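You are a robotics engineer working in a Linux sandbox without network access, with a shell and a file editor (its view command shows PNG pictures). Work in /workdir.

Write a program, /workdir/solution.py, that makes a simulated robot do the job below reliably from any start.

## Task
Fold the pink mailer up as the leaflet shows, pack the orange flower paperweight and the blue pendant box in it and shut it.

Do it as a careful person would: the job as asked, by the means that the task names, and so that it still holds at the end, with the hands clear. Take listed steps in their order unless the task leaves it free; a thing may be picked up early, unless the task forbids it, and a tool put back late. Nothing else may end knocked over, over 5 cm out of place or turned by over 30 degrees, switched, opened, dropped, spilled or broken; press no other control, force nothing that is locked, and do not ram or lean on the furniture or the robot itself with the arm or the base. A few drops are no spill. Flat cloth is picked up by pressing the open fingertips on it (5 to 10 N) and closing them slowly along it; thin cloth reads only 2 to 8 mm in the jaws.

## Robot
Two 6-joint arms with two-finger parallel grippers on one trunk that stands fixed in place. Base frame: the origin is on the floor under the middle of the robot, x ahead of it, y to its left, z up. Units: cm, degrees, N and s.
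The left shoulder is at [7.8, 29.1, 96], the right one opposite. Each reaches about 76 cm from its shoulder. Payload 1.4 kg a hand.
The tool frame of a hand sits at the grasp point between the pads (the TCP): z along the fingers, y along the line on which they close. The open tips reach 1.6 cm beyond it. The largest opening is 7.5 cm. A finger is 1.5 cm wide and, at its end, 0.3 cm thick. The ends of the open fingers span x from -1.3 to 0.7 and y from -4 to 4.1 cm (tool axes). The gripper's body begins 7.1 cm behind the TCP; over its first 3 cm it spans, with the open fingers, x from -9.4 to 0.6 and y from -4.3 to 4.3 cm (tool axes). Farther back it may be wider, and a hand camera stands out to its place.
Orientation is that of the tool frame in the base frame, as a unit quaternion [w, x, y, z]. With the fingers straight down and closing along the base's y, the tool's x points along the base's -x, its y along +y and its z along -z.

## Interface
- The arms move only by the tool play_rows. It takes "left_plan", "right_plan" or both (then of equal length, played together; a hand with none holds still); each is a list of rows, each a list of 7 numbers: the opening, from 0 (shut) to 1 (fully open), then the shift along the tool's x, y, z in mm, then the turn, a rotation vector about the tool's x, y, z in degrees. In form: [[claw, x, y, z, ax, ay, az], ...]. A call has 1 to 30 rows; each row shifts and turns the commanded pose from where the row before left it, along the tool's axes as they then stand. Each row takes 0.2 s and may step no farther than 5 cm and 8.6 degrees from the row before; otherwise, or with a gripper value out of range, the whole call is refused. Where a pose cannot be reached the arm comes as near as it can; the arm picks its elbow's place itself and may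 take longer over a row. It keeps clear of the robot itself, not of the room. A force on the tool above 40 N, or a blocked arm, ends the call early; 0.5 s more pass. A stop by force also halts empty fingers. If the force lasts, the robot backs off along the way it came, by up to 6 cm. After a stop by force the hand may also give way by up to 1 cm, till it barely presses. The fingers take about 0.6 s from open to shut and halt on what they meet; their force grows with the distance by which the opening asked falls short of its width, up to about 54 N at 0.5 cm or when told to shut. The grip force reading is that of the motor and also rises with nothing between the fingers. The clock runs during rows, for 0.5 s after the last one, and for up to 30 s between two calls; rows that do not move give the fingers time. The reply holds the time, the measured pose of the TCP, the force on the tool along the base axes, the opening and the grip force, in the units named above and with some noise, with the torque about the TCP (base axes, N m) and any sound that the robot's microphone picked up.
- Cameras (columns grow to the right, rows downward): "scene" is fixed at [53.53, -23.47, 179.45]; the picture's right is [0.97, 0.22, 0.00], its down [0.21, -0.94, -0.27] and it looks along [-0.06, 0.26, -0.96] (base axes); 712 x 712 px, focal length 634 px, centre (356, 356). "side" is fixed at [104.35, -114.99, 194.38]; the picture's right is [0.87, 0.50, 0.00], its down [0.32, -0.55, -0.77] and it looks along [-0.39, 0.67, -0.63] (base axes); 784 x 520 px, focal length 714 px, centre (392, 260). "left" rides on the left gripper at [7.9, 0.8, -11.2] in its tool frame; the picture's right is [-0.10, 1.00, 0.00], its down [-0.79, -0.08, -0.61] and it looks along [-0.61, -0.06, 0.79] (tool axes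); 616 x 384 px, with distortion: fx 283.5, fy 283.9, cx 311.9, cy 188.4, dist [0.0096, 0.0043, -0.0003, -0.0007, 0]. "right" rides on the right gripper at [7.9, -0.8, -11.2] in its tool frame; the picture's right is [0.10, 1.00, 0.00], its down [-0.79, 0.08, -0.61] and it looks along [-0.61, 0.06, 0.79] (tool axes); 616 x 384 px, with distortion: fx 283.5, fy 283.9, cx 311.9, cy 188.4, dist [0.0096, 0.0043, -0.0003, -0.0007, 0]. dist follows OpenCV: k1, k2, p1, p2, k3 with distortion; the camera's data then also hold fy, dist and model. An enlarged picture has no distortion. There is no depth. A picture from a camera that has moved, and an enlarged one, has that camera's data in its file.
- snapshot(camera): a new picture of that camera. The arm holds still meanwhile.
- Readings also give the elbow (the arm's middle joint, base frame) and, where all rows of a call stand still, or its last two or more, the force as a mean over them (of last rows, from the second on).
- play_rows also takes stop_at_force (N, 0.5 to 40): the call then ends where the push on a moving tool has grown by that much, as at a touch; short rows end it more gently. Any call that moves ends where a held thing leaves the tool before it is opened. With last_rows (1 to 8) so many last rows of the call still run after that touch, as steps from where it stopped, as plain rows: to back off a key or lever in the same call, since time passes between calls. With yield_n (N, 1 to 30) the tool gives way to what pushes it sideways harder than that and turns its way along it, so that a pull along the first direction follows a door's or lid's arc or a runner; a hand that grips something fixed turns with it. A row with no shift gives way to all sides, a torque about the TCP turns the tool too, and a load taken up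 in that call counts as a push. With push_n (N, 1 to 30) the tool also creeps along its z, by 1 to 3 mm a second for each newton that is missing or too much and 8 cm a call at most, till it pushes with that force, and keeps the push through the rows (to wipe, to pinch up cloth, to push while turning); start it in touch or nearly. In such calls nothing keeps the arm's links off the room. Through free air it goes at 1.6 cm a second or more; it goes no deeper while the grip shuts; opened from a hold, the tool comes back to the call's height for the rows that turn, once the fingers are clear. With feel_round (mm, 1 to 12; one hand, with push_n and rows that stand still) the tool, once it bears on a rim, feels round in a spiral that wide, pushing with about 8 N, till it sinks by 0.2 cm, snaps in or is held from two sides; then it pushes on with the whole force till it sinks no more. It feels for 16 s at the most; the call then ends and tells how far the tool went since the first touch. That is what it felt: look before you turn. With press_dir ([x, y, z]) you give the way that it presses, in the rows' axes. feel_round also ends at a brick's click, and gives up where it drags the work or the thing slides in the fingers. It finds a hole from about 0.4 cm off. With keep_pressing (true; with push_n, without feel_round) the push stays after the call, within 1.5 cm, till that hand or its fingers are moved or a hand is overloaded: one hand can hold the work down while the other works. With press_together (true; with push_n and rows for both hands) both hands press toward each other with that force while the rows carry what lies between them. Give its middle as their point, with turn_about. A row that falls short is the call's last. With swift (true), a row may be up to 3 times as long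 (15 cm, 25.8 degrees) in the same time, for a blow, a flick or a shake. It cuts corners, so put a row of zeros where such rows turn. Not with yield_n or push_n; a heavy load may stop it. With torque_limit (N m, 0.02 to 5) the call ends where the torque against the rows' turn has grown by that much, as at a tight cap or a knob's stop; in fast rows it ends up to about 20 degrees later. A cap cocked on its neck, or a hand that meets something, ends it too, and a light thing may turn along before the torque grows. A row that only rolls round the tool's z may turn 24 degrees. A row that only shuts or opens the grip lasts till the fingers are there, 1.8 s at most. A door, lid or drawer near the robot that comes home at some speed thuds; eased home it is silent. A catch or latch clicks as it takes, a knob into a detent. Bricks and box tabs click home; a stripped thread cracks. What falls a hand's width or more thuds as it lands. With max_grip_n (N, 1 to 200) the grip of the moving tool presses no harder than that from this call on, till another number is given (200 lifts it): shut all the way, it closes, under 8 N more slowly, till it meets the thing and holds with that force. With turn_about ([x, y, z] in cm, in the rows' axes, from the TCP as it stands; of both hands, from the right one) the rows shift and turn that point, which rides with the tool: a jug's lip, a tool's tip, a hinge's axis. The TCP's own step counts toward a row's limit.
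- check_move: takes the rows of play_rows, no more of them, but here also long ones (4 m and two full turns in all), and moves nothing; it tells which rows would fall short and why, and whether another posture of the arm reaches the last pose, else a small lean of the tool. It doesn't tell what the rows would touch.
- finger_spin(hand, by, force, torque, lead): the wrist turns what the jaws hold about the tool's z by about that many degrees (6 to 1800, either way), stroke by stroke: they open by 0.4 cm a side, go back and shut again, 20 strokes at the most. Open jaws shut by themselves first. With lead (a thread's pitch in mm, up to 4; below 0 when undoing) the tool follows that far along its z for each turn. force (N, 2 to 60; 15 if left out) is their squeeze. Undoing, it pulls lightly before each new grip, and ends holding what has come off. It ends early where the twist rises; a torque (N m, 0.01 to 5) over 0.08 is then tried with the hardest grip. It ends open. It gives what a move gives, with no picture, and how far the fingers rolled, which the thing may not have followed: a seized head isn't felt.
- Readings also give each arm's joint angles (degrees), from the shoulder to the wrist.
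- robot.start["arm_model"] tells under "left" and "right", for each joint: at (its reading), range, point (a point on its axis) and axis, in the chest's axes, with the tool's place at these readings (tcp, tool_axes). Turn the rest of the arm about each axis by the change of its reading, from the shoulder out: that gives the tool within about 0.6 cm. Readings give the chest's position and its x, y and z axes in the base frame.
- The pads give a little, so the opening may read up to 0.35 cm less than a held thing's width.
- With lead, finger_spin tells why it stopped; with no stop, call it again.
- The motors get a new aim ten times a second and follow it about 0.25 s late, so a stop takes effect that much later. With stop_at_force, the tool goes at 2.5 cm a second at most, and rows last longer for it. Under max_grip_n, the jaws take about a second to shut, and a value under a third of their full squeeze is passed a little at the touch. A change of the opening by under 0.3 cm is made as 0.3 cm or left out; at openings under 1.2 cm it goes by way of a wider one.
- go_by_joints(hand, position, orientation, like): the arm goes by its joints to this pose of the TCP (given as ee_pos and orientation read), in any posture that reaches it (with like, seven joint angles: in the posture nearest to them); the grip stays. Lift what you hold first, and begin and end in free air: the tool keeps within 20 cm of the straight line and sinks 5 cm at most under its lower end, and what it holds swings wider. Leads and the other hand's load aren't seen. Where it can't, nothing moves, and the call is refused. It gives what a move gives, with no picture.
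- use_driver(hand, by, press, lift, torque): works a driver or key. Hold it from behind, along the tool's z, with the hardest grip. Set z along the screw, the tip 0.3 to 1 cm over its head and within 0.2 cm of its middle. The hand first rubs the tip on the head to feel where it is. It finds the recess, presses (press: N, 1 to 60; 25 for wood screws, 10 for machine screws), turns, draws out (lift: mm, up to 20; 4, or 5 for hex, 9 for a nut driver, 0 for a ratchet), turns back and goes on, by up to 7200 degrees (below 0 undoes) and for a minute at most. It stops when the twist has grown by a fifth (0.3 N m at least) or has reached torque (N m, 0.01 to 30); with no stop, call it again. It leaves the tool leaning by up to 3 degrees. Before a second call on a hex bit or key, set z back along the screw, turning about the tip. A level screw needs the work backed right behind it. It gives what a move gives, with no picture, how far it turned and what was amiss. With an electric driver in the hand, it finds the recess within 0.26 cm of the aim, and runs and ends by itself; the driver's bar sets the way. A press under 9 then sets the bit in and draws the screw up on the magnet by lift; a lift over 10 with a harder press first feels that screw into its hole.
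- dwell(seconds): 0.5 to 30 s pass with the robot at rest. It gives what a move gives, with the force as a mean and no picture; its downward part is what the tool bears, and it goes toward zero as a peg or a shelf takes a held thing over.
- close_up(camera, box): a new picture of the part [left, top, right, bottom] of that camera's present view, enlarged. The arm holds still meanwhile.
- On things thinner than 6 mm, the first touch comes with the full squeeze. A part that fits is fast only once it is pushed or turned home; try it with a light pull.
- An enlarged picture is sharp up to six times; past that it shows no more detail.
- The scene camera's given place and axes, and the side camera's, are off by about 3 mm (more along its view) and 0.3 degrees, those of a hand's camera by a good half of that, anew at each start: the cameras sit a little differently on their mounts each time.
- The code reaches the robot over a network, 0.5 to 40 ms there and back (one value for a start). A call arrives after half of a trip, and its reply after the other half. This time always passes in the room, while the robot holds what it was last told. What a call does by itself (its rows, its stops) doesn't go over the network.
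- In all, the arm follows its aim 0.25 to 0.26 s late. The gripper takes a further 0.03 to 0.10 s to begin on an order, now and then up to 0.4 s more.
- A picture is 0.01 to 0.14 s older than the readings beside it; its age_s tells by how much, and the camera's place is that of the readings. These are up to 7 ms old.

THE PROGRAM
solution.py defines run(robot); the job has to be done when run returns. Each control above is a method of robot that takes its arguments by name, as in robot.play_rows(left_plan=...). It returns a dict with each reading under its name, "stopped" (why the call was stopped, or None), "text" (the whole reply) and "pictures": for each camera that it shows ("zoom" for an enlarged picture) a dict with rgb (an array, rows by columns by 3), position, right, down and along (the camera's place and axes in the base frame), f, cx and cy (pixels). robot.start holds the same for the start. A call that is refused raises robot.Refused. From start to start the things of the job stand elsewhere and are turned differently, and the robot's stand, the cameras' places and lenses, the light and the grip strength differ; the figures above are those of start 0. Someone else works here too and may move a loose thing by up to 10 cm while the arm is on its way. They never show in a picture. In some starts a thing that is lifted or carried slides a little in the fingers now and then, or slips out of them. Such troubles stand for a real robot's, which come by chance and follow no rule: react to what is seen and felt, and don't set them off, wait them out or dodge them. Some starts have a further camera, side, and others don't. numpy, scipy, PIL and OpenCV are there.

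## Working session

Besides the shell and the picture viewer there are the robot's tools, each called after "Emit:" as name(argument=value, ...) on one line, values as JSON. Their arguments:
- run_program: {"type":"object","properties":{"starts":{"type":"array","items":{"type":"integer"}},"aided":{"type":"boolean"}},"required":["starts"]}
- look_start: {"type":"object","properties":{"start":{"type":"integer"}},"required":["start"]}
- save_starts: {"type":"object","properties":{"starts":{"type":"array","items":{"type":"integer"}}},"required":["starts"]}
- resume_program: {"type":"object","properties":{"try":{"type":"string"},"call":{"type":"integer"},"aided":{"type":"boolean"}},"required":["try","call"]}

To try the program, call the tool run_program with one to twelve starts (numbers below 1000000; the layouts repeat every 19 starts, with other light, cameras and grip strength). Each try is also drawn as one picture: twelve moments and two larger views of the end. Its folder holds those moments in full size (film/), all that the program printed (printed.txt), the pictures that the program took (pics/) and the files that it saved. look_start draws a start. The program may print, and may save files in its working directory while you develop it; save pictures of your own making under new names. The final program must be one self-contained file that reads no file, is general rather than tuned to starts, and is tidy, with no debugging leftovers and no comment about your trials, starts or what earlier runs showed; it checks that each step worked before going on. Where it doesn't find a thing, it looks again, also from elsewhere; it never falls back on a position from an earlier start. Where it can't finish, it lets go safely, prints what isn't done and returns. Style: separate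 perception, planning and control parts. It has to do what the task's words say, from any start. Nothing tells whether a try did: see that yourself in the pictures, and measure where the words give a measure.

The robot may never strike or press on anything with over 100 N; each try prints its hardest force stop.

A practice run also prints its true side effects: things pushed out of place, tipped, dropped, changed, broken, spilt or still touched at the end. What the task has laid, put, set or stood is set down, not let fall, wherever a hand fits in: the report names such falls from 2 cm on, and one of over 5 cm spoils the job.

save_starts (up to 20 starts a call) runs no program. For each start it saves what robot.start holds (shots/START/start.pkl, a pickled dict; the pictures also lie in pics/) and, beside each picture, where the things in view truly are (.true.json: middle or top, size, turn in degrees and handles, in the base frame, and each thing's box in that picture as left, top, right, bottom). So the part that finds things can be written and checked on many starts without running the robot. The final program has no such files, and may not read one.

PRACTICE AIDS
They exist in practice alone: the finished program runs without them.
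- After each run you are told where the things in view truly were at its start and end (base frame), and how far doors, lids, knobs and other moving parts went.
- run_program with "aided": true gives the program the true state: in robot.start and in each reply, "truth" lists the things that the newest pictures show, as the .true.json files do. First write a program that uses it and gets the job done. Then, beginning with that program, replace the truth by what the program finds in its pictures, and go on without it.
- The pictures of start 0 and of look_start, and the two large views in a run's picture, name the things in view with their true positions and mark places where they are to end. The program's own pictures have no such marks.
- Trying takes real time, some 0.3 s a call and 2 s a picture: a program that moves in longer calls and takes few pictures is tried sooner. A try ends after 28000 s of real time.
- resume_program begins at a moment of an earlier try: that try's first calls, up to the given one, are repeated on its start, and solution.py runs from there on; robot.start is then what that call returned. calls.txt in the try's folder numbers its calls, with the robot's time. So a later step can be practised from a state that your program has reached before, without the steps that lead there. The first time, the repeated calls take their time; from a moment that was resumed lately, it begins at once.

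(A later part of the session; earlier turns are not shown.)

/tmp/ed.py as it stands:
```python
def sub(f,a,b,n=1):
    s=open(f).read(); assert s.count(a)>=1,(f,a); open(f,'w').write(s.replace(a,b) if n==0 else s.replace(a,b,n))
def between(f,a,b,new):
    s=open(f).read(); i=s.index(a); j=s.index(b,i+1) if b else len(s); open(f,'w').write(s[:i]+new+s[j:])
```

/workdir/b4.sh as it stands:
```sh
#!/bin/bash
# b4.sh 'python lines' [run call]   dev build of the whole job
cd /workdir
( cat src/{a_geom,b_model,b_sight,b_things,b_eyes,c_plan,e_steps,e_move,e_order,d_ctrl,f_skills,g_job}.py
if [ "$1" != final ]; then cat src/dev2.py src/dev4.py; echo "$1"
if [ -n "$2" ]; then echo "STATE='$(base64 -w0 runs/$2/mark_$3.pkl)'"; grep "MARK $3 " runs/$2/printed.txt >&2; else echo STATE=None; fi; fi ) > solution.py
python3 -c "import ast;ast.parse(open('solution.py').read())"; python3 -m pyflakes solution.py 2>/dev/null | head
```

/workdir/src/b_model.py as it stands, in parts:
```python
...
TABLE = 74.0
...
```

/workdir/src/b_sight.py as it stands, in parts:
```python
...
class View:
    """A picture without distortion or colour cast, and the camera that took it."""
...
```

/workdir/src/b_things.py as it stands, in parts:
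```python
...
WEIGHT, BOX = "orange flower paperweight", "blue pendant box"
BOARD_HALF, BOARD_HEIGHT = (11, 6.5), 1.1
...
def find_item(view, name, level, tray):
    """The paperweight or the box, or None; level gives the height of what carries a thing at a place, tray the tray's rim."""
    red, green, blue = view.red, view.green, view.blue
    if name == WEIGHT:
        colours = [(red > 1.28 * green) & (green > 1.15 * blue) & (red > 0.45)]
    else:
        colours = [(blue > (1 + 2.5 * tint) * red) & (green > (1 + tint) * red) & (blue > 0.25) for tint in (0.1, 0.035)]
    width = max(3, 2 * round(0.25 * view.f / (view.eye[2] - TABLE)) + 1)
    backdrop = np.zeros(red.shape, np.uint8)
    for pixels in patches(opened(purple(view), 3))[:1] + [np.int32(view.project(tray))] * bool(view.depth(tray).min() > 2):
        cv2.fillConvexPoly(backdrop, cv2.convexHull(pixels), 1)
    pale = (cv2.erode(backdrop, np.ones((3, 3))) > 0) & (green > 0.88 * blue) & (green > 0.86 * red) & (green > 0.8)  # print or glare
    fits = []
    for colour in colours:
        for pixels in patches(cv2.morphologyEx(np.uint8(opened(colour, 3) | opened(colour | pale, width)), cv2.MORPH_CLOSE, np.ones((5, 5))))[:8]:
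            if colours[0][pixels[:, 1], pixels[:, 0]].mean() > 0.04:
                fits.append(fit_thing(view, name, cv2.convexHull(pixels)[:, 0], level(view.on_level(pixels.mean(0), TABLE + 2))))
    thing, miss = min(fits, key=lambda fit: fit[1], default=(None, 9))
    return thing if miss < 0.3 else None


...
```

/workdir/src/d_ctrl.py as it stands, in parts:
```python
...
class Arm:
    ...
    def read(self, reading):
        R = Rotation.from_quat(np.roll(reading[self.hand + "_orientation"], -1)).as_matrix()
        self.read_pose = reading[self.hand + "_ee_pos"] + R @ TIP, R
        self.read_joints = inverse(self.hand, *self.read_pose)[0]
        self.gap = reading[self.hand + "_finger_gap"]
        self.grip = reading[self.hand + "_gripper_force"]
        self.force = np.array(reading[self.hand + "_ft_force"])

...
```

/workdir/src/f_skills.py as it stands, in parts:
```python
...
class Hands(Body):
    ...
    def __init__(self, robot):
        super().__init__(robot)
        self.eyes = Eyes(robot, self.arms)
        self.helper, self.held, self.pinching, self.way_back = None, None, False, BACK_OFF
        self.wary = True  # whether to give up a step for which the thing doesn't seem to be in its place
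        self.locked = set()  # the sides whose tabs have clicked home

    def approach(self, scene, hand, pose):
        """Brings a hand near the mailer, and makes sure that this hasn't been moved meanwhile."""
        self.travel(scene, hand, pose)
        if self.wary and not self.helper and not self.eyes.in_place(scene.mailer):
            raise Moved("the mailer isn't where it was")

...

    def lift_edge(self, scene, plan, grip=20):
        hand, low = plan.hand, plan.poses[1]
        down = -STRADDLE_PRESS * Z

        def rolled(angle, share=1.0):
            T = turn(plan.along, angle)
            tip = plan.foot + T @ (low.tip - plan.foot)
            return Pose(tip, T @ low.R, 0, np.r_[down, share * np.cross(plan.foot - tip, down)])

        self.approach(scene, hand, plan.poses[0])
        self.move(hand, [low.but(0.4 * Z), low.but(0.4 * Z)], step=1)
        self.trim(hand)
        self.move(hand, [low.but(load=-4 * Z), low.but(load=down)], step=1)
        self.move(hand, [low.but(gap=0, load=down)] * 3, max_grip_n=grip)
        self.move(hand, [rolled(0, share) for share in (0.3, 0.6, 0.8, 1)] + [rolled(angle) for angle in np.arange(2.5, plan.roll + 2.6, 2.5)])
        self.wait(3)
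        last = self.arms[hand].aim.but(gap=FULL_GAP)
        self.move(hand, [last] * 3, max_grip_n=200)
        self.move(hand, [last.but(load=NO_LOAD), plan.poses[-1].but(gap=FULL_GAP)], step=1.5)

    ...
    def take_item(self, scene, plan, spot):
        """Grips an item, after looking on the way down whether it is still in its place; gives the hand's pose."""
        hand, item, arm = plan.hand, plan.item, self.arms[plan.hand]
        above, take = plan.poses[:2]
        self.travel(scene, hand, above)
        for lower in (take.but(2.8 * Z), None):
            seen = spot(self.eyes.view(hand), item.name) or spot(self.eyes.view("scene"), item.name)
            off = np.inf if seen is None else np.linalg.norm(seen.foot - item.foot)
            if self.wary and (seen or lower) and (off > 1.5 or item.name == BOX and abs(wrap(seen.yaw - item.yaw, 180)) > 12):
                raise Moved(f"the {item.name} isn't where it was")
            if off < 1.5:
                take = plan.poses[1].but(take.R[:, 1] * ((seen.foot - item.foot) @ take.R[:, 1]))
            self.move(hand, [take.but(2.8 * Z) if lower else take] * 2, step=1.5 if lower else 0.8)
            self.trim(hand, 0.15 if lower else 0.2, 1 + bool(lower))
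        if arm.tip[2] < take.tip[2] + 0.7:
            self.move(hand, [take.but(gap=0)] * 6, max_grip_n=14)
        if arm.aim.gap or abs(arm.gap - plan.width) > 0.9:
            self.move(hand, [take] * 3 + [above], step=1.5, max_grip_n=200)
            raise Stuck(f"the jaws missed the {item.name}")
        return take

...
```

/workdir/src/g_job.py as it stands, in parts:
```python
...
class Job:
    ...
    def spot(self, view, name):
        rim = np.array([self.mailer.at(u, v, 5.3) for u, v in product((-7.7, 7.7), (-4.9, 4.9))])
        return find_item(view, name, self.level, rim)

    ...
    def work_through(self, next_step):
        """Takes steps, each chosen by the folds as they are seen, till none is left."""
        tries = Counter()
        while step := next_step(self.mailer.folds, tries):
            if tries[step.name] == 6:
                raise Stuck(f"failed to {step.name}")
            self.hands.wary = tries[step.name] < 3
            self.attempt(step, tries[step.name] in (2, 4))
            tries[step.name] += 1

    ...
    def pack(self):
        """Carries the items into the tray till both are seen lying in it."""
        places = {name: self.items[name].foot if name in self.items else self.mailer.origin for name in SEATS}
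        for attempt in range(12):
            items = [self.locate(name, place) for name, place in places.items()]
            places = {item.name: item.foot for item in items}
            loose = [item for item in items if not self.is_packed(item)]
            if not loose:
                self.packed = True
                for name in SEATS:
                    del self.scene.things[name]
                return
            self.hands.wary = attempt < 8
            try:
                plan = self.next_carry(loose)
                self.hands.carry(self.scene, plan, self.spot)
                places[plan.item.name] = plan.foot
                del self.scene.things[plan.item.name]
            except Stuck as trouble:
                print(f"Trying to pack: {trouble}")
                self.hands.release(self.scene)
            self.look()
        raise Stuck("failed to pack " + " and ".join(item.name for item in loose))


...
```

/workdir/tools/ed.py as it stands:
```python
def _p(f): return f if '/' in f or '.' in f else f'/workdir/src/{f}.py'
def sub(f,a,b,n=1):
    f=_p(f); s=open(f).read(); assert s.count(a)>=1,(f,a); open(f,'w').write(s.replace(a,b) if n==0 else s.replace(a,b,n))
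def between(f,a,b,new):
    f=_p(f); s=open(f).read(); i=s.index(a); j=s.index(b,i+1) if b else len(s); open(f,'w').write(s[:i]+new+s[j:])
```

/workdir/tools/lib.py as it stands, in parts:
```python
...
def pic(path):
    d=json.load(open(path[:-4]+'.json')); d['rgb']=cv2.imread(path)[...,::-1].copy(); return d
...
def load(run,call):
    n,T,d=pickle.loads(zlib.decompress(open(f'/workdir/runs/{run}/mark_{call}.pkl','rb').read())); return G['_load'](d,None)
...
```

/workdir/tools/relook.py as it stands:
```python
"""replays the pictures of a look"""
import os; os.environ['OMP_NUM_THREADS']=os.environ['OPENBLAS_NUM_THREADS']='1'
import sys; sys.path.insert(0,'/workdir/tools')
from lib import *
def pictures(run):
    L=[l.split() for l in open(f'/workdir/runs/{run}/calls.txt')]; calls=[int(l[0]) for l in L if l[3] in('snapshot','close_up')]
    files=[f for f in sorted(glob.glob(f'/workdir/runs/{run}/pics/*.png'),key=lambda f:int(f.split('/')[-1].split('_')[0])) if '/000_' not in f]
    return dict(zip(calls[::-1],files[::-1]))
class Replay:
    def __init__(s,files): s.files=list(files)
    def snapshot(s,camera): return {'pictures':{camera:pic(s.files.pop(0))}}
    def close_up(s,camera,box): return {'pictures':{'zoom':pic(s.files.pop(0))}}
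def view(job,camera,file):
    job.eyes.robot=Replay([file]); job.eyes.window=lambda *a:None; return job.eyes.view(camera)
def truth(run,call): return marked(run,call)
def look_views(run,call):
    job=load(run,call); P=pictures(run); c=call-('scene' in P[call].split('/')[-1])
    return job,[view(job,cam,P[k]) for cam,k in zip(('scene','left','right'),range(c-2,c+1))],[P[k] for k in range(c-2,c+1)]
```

View /workdir/pics/m.png

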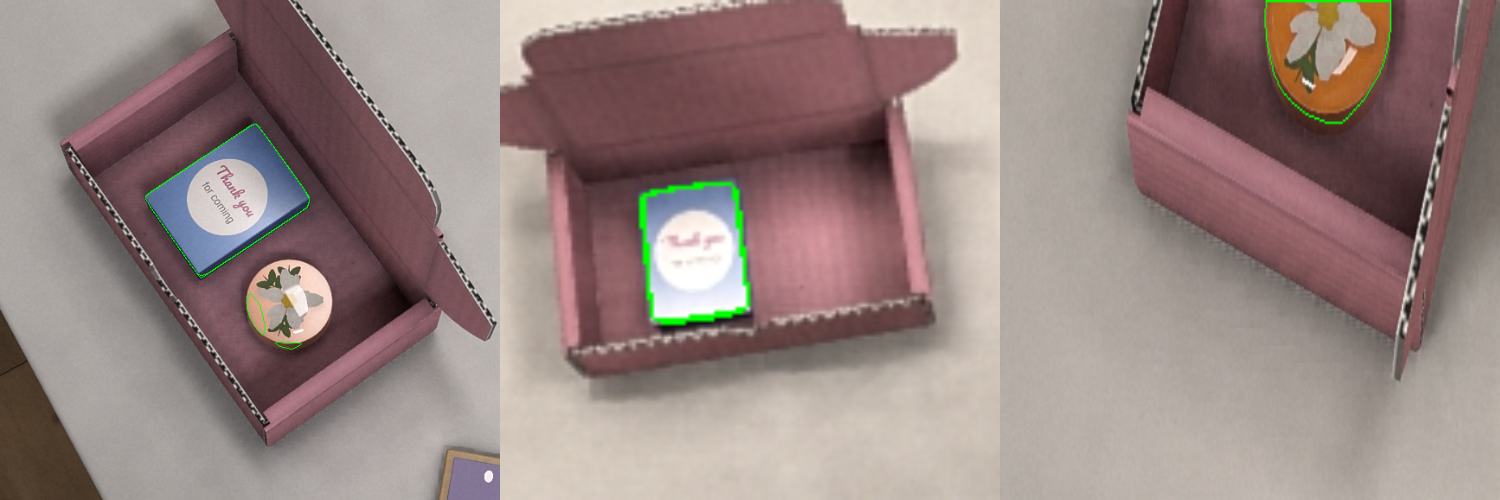

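```bash
cd /workdir && ./py <<'EOF'
from ed import *
sub('b_things','''        colours = [(red > 1.28 * green) & (green > 1.15 * blue) & (red > 0.45)]
    else:
        colours = [(blue > (1 + 2.5 * tint) * red) & (green > (1 + tint) * red) & (blue > 0.25) for tint in (0.1, 0.035)]
''','''        colours = [(red > (1 + 1.9 * tint) * green) & (green > (1 + tint) * blue) & (red > 0.45) for tint in (0.15, 0.06)]
    else:
        colours = [(blue > (1 + 2.5 * tint) * red) & (green > (1 + tint) * red) & (blue > 0.25) for tint in (0.1, 0.035)]
''')
sub('b_things','''            if colours[0][pixels[:, 1], pixels[:, 0]].mean() > 0.04:''','''            if colours[1][pixels[:, 1], pixels[:, 0]].mean() > 0.12:''')
EOF
./b4.sh final; ./py <<'EOF'
from relook import *
import re,json
for run in ('086_start3','086_start7'):
    P=pictures(run); M=sorted(int(f.split('_')[-1][:-4]) for f in glob.glob(f'runs/{run}/mark_*.pkl'))
    txt=open(f'runs/{run}/printed.txt').read(); st={int(a):int(b) for a,b in re.findall(r'MARK (\d+)  stage (\d+)',txt)}
    ms=[m for m in M if st[m]==6]; lo=max(m for m in M if st[m]==5)
    for c,f in P.items():
        if lo+15<=c<=ms[-1]+25:
            m=min(M,key=lambda m:abs(m-c)); job=load(run,m); cam=f.split('_')[-1][:-4]
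            if cam=='zoom': cam='scene' if pic(f)['position'][2]>150 else None
            if not cam: continue
            v=view(job,cam,f)
            print(c,f.split('_')[-1][0],*['-' if t is None else '%.1f,%.1f'%(*t.foot[:2],) for t in (job.spot(v,n) for n in (WEIGHT,BOX))],end=' | ')
    print()
# all saved starts, against the true places
worst=0; missed=[]
for d in sorted(glob.glob('shots/*')):
    s=pickle.load(open(d+'/start.pkl','rb')); v=View(s['pictures']['scene']); tf=glob.glob(d+'/**/*scene.true.json',recursive=True)
    T=json.load(open(tf[0])); T={t['name']:t for t in (T if isinstance(T,list) else T['things'])}
    for n in (WEIGHT,BOX):
        t=find_item(v,n,lambda p:TABLE+BOARD_HEIGHT,np.zeros((4,3))+[0,0,300])
        if t is None: missed.append((d[6:],n[:4],n in T))
        elif n in T: worst=max(worst,np.linalg.norm(t.foot[:2]-T[n]['centre'][:2]))
        else: print('not in truth',d,n,t.foot)
print(len(glob.glob('shots/*')),'starts; worst',round(worst,2),'missed',missed)
EOF
```

```text
638 s - - | 635 s 43.5,-19.2 - | 632 s 43.5,-19.2 - | 628 r - 42.6,10.6 | 625 l 43.4,-18.9 42.2,10.4 | 623 z - 42.4,10.6 | 622 s 43.5,-19.2 - | 619 z - 42.4,10.6 | 
605 z 42.4,4.9 42.3,11.2 | 589 z 42.4,4.8 42.4,11.1 | 586 l 42.4,4.3 42.4,10.5 | 584 z 42.4,4.7 42.3,11.1 | 583 z 42.4,4.8 42.3,11.1 | 582 s 42.4,4.8 42.3,11.2 | 579 z 42.4,4.8 42.3,11.1 | 565 r 45.8,-13.5 - | 563 z 45.5,-13.6 - | 562 z - 42.5,11.1 | 561 s 45.5,-13.6 42.5,11.2 | 558 z - 42.5,11.1 | 
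19 starts; worst 1.76 missed [('13', 'blue', True)]
```

```bash
cd /workdir && ./py <<'EOF'
from relook import *
import json
for d in sorted(glob.glob('shots/*')):
    s=pickle.load(open(d+'/start.pkl','rb')); v=View(s['pictures']['scene']); tf=glob.glob(d+'/**/*scene.true.json',recursive=True)
    T=json.load(open(tf[0])); T={t['name']:t for t in (T if isinstance(T,list) else T['things'])}
    for n in (WEIGHT,BOX):
        t=find_item(v,n,lambda p:TABLE+BOARD_HEIGHT,np.zeros((4,3))+[0,0,300])
        if t is not None: print(d[6:],n[0],(t.foot[:2]-T[n]['centre'][:2]).round(1),end=' ')
EOF
echo; timeout 500 python3 tools/dry.py 15 3 0 1; for n in 15 3 0 1; do echo "== $n moves $(grep -c moved /tmp/dry_$n.txt)"; grep -E "!!|STUCK|CANNOT|END|Trying|Error|NOT" /tmp/dry_$n.txt | cut -c1-150; done
```

```text
0 o [-0.4 -0.2] 0 b [-0.4 -0.1] 1 o [-0.2 -0. ] 1 b [-0.1  0.2] 10 o [0.2 0.6] 10 b [0.3 0.6] 11 o [-0.7  0. ] 11 b [-0.7  0.1] 12 o [0.4 0.6] 12 b [0.5 0.7] 13 o [0.3 0.5] 14 o [-0.  -0.6] 14 b [-0.3 -0.5] 15 o [ 0.  -0.1] 15 b [ 0.  -0.2] 16 o [-0.  -0.1] 16 b [0.  0.1] 17 o [-0.4 -1. ] 17 b [-0.3 -0.8] 18 o [-0.4 -0.2] 18 b [-0.2 -0.3] 2 o [0.7 1.4] 2 b [0.8 1.6] 3 o [ 0.6 -0. ] 3 b [ 0.8 -0.1] 4 o [ 0.1 -0.1] 4 b [ 0.1 -0. ] 5 o [0.7 0.1] 5 b [ 0.8 -0.1] 6 o [-0.2  0.4] 6 b [-0.4  0.4] 7 o [0.3 0.1] 7 b [0.5 0. ] 8 o [-0.5  0.5] 8 b [-0.4  0.6] 9 o [0.1 0.2] 9 b [0.1 0.2] 
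== 15 moves 7
END 15 cpu 337
== 3 moves 1
END 3 cpu 31
== 0 moves 2
END 0 cpu 36
== 1 moves 2
END 1 cpu 72
```

```bash
cd /workdir && ./py <<'EOF'
from ed import *
sub('f_skills','''        self.wary = True  # whether to give up a step for which the thing doesn't seem to be in its place
''','''        self.failures = 0  # of the step in hand
''')
sub('f_skills','''        if self.wary and not self.helper and''','''        if self.failures < 3 and not self.helper and''')
sub('f_skills','''            if self.wary and (seen or lower)''','''            if self.failures < 5 and (seen or lower)''')
sub('f_skills','def lift_edge(self, scene, plan, grip=20):','def lift_edge(self, scene, plan):')
sub('f_skills','load=down)] * 3, max_grip_n=grip)','load=down)] * 3, max_grip_n=(19, 16, 23)[self.failures % 3])')
sub('g_job','self.hands.wary = tries[step.name] < 3','self.hands.failures = tries[step.name]')
sub('g_job','self.hands.wary = attempt < 8','self.hands.failures = max(attempt - 3, 0)')
EOF
grep -n wary src/[a-g]_*.py; ./b4.sh '' && timeout 300 python3 tools/off2.py 9 2>&1 | tail -3; cp -r src /tmp/src_088; (python3 tools/dry.py 2 4 5 6 7 8 9 10 11 12 13 14 16 17 18 > /tmp/dry_all.log 2>&1 &) ; echo started
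```

```text
cpu 119.4
started
```

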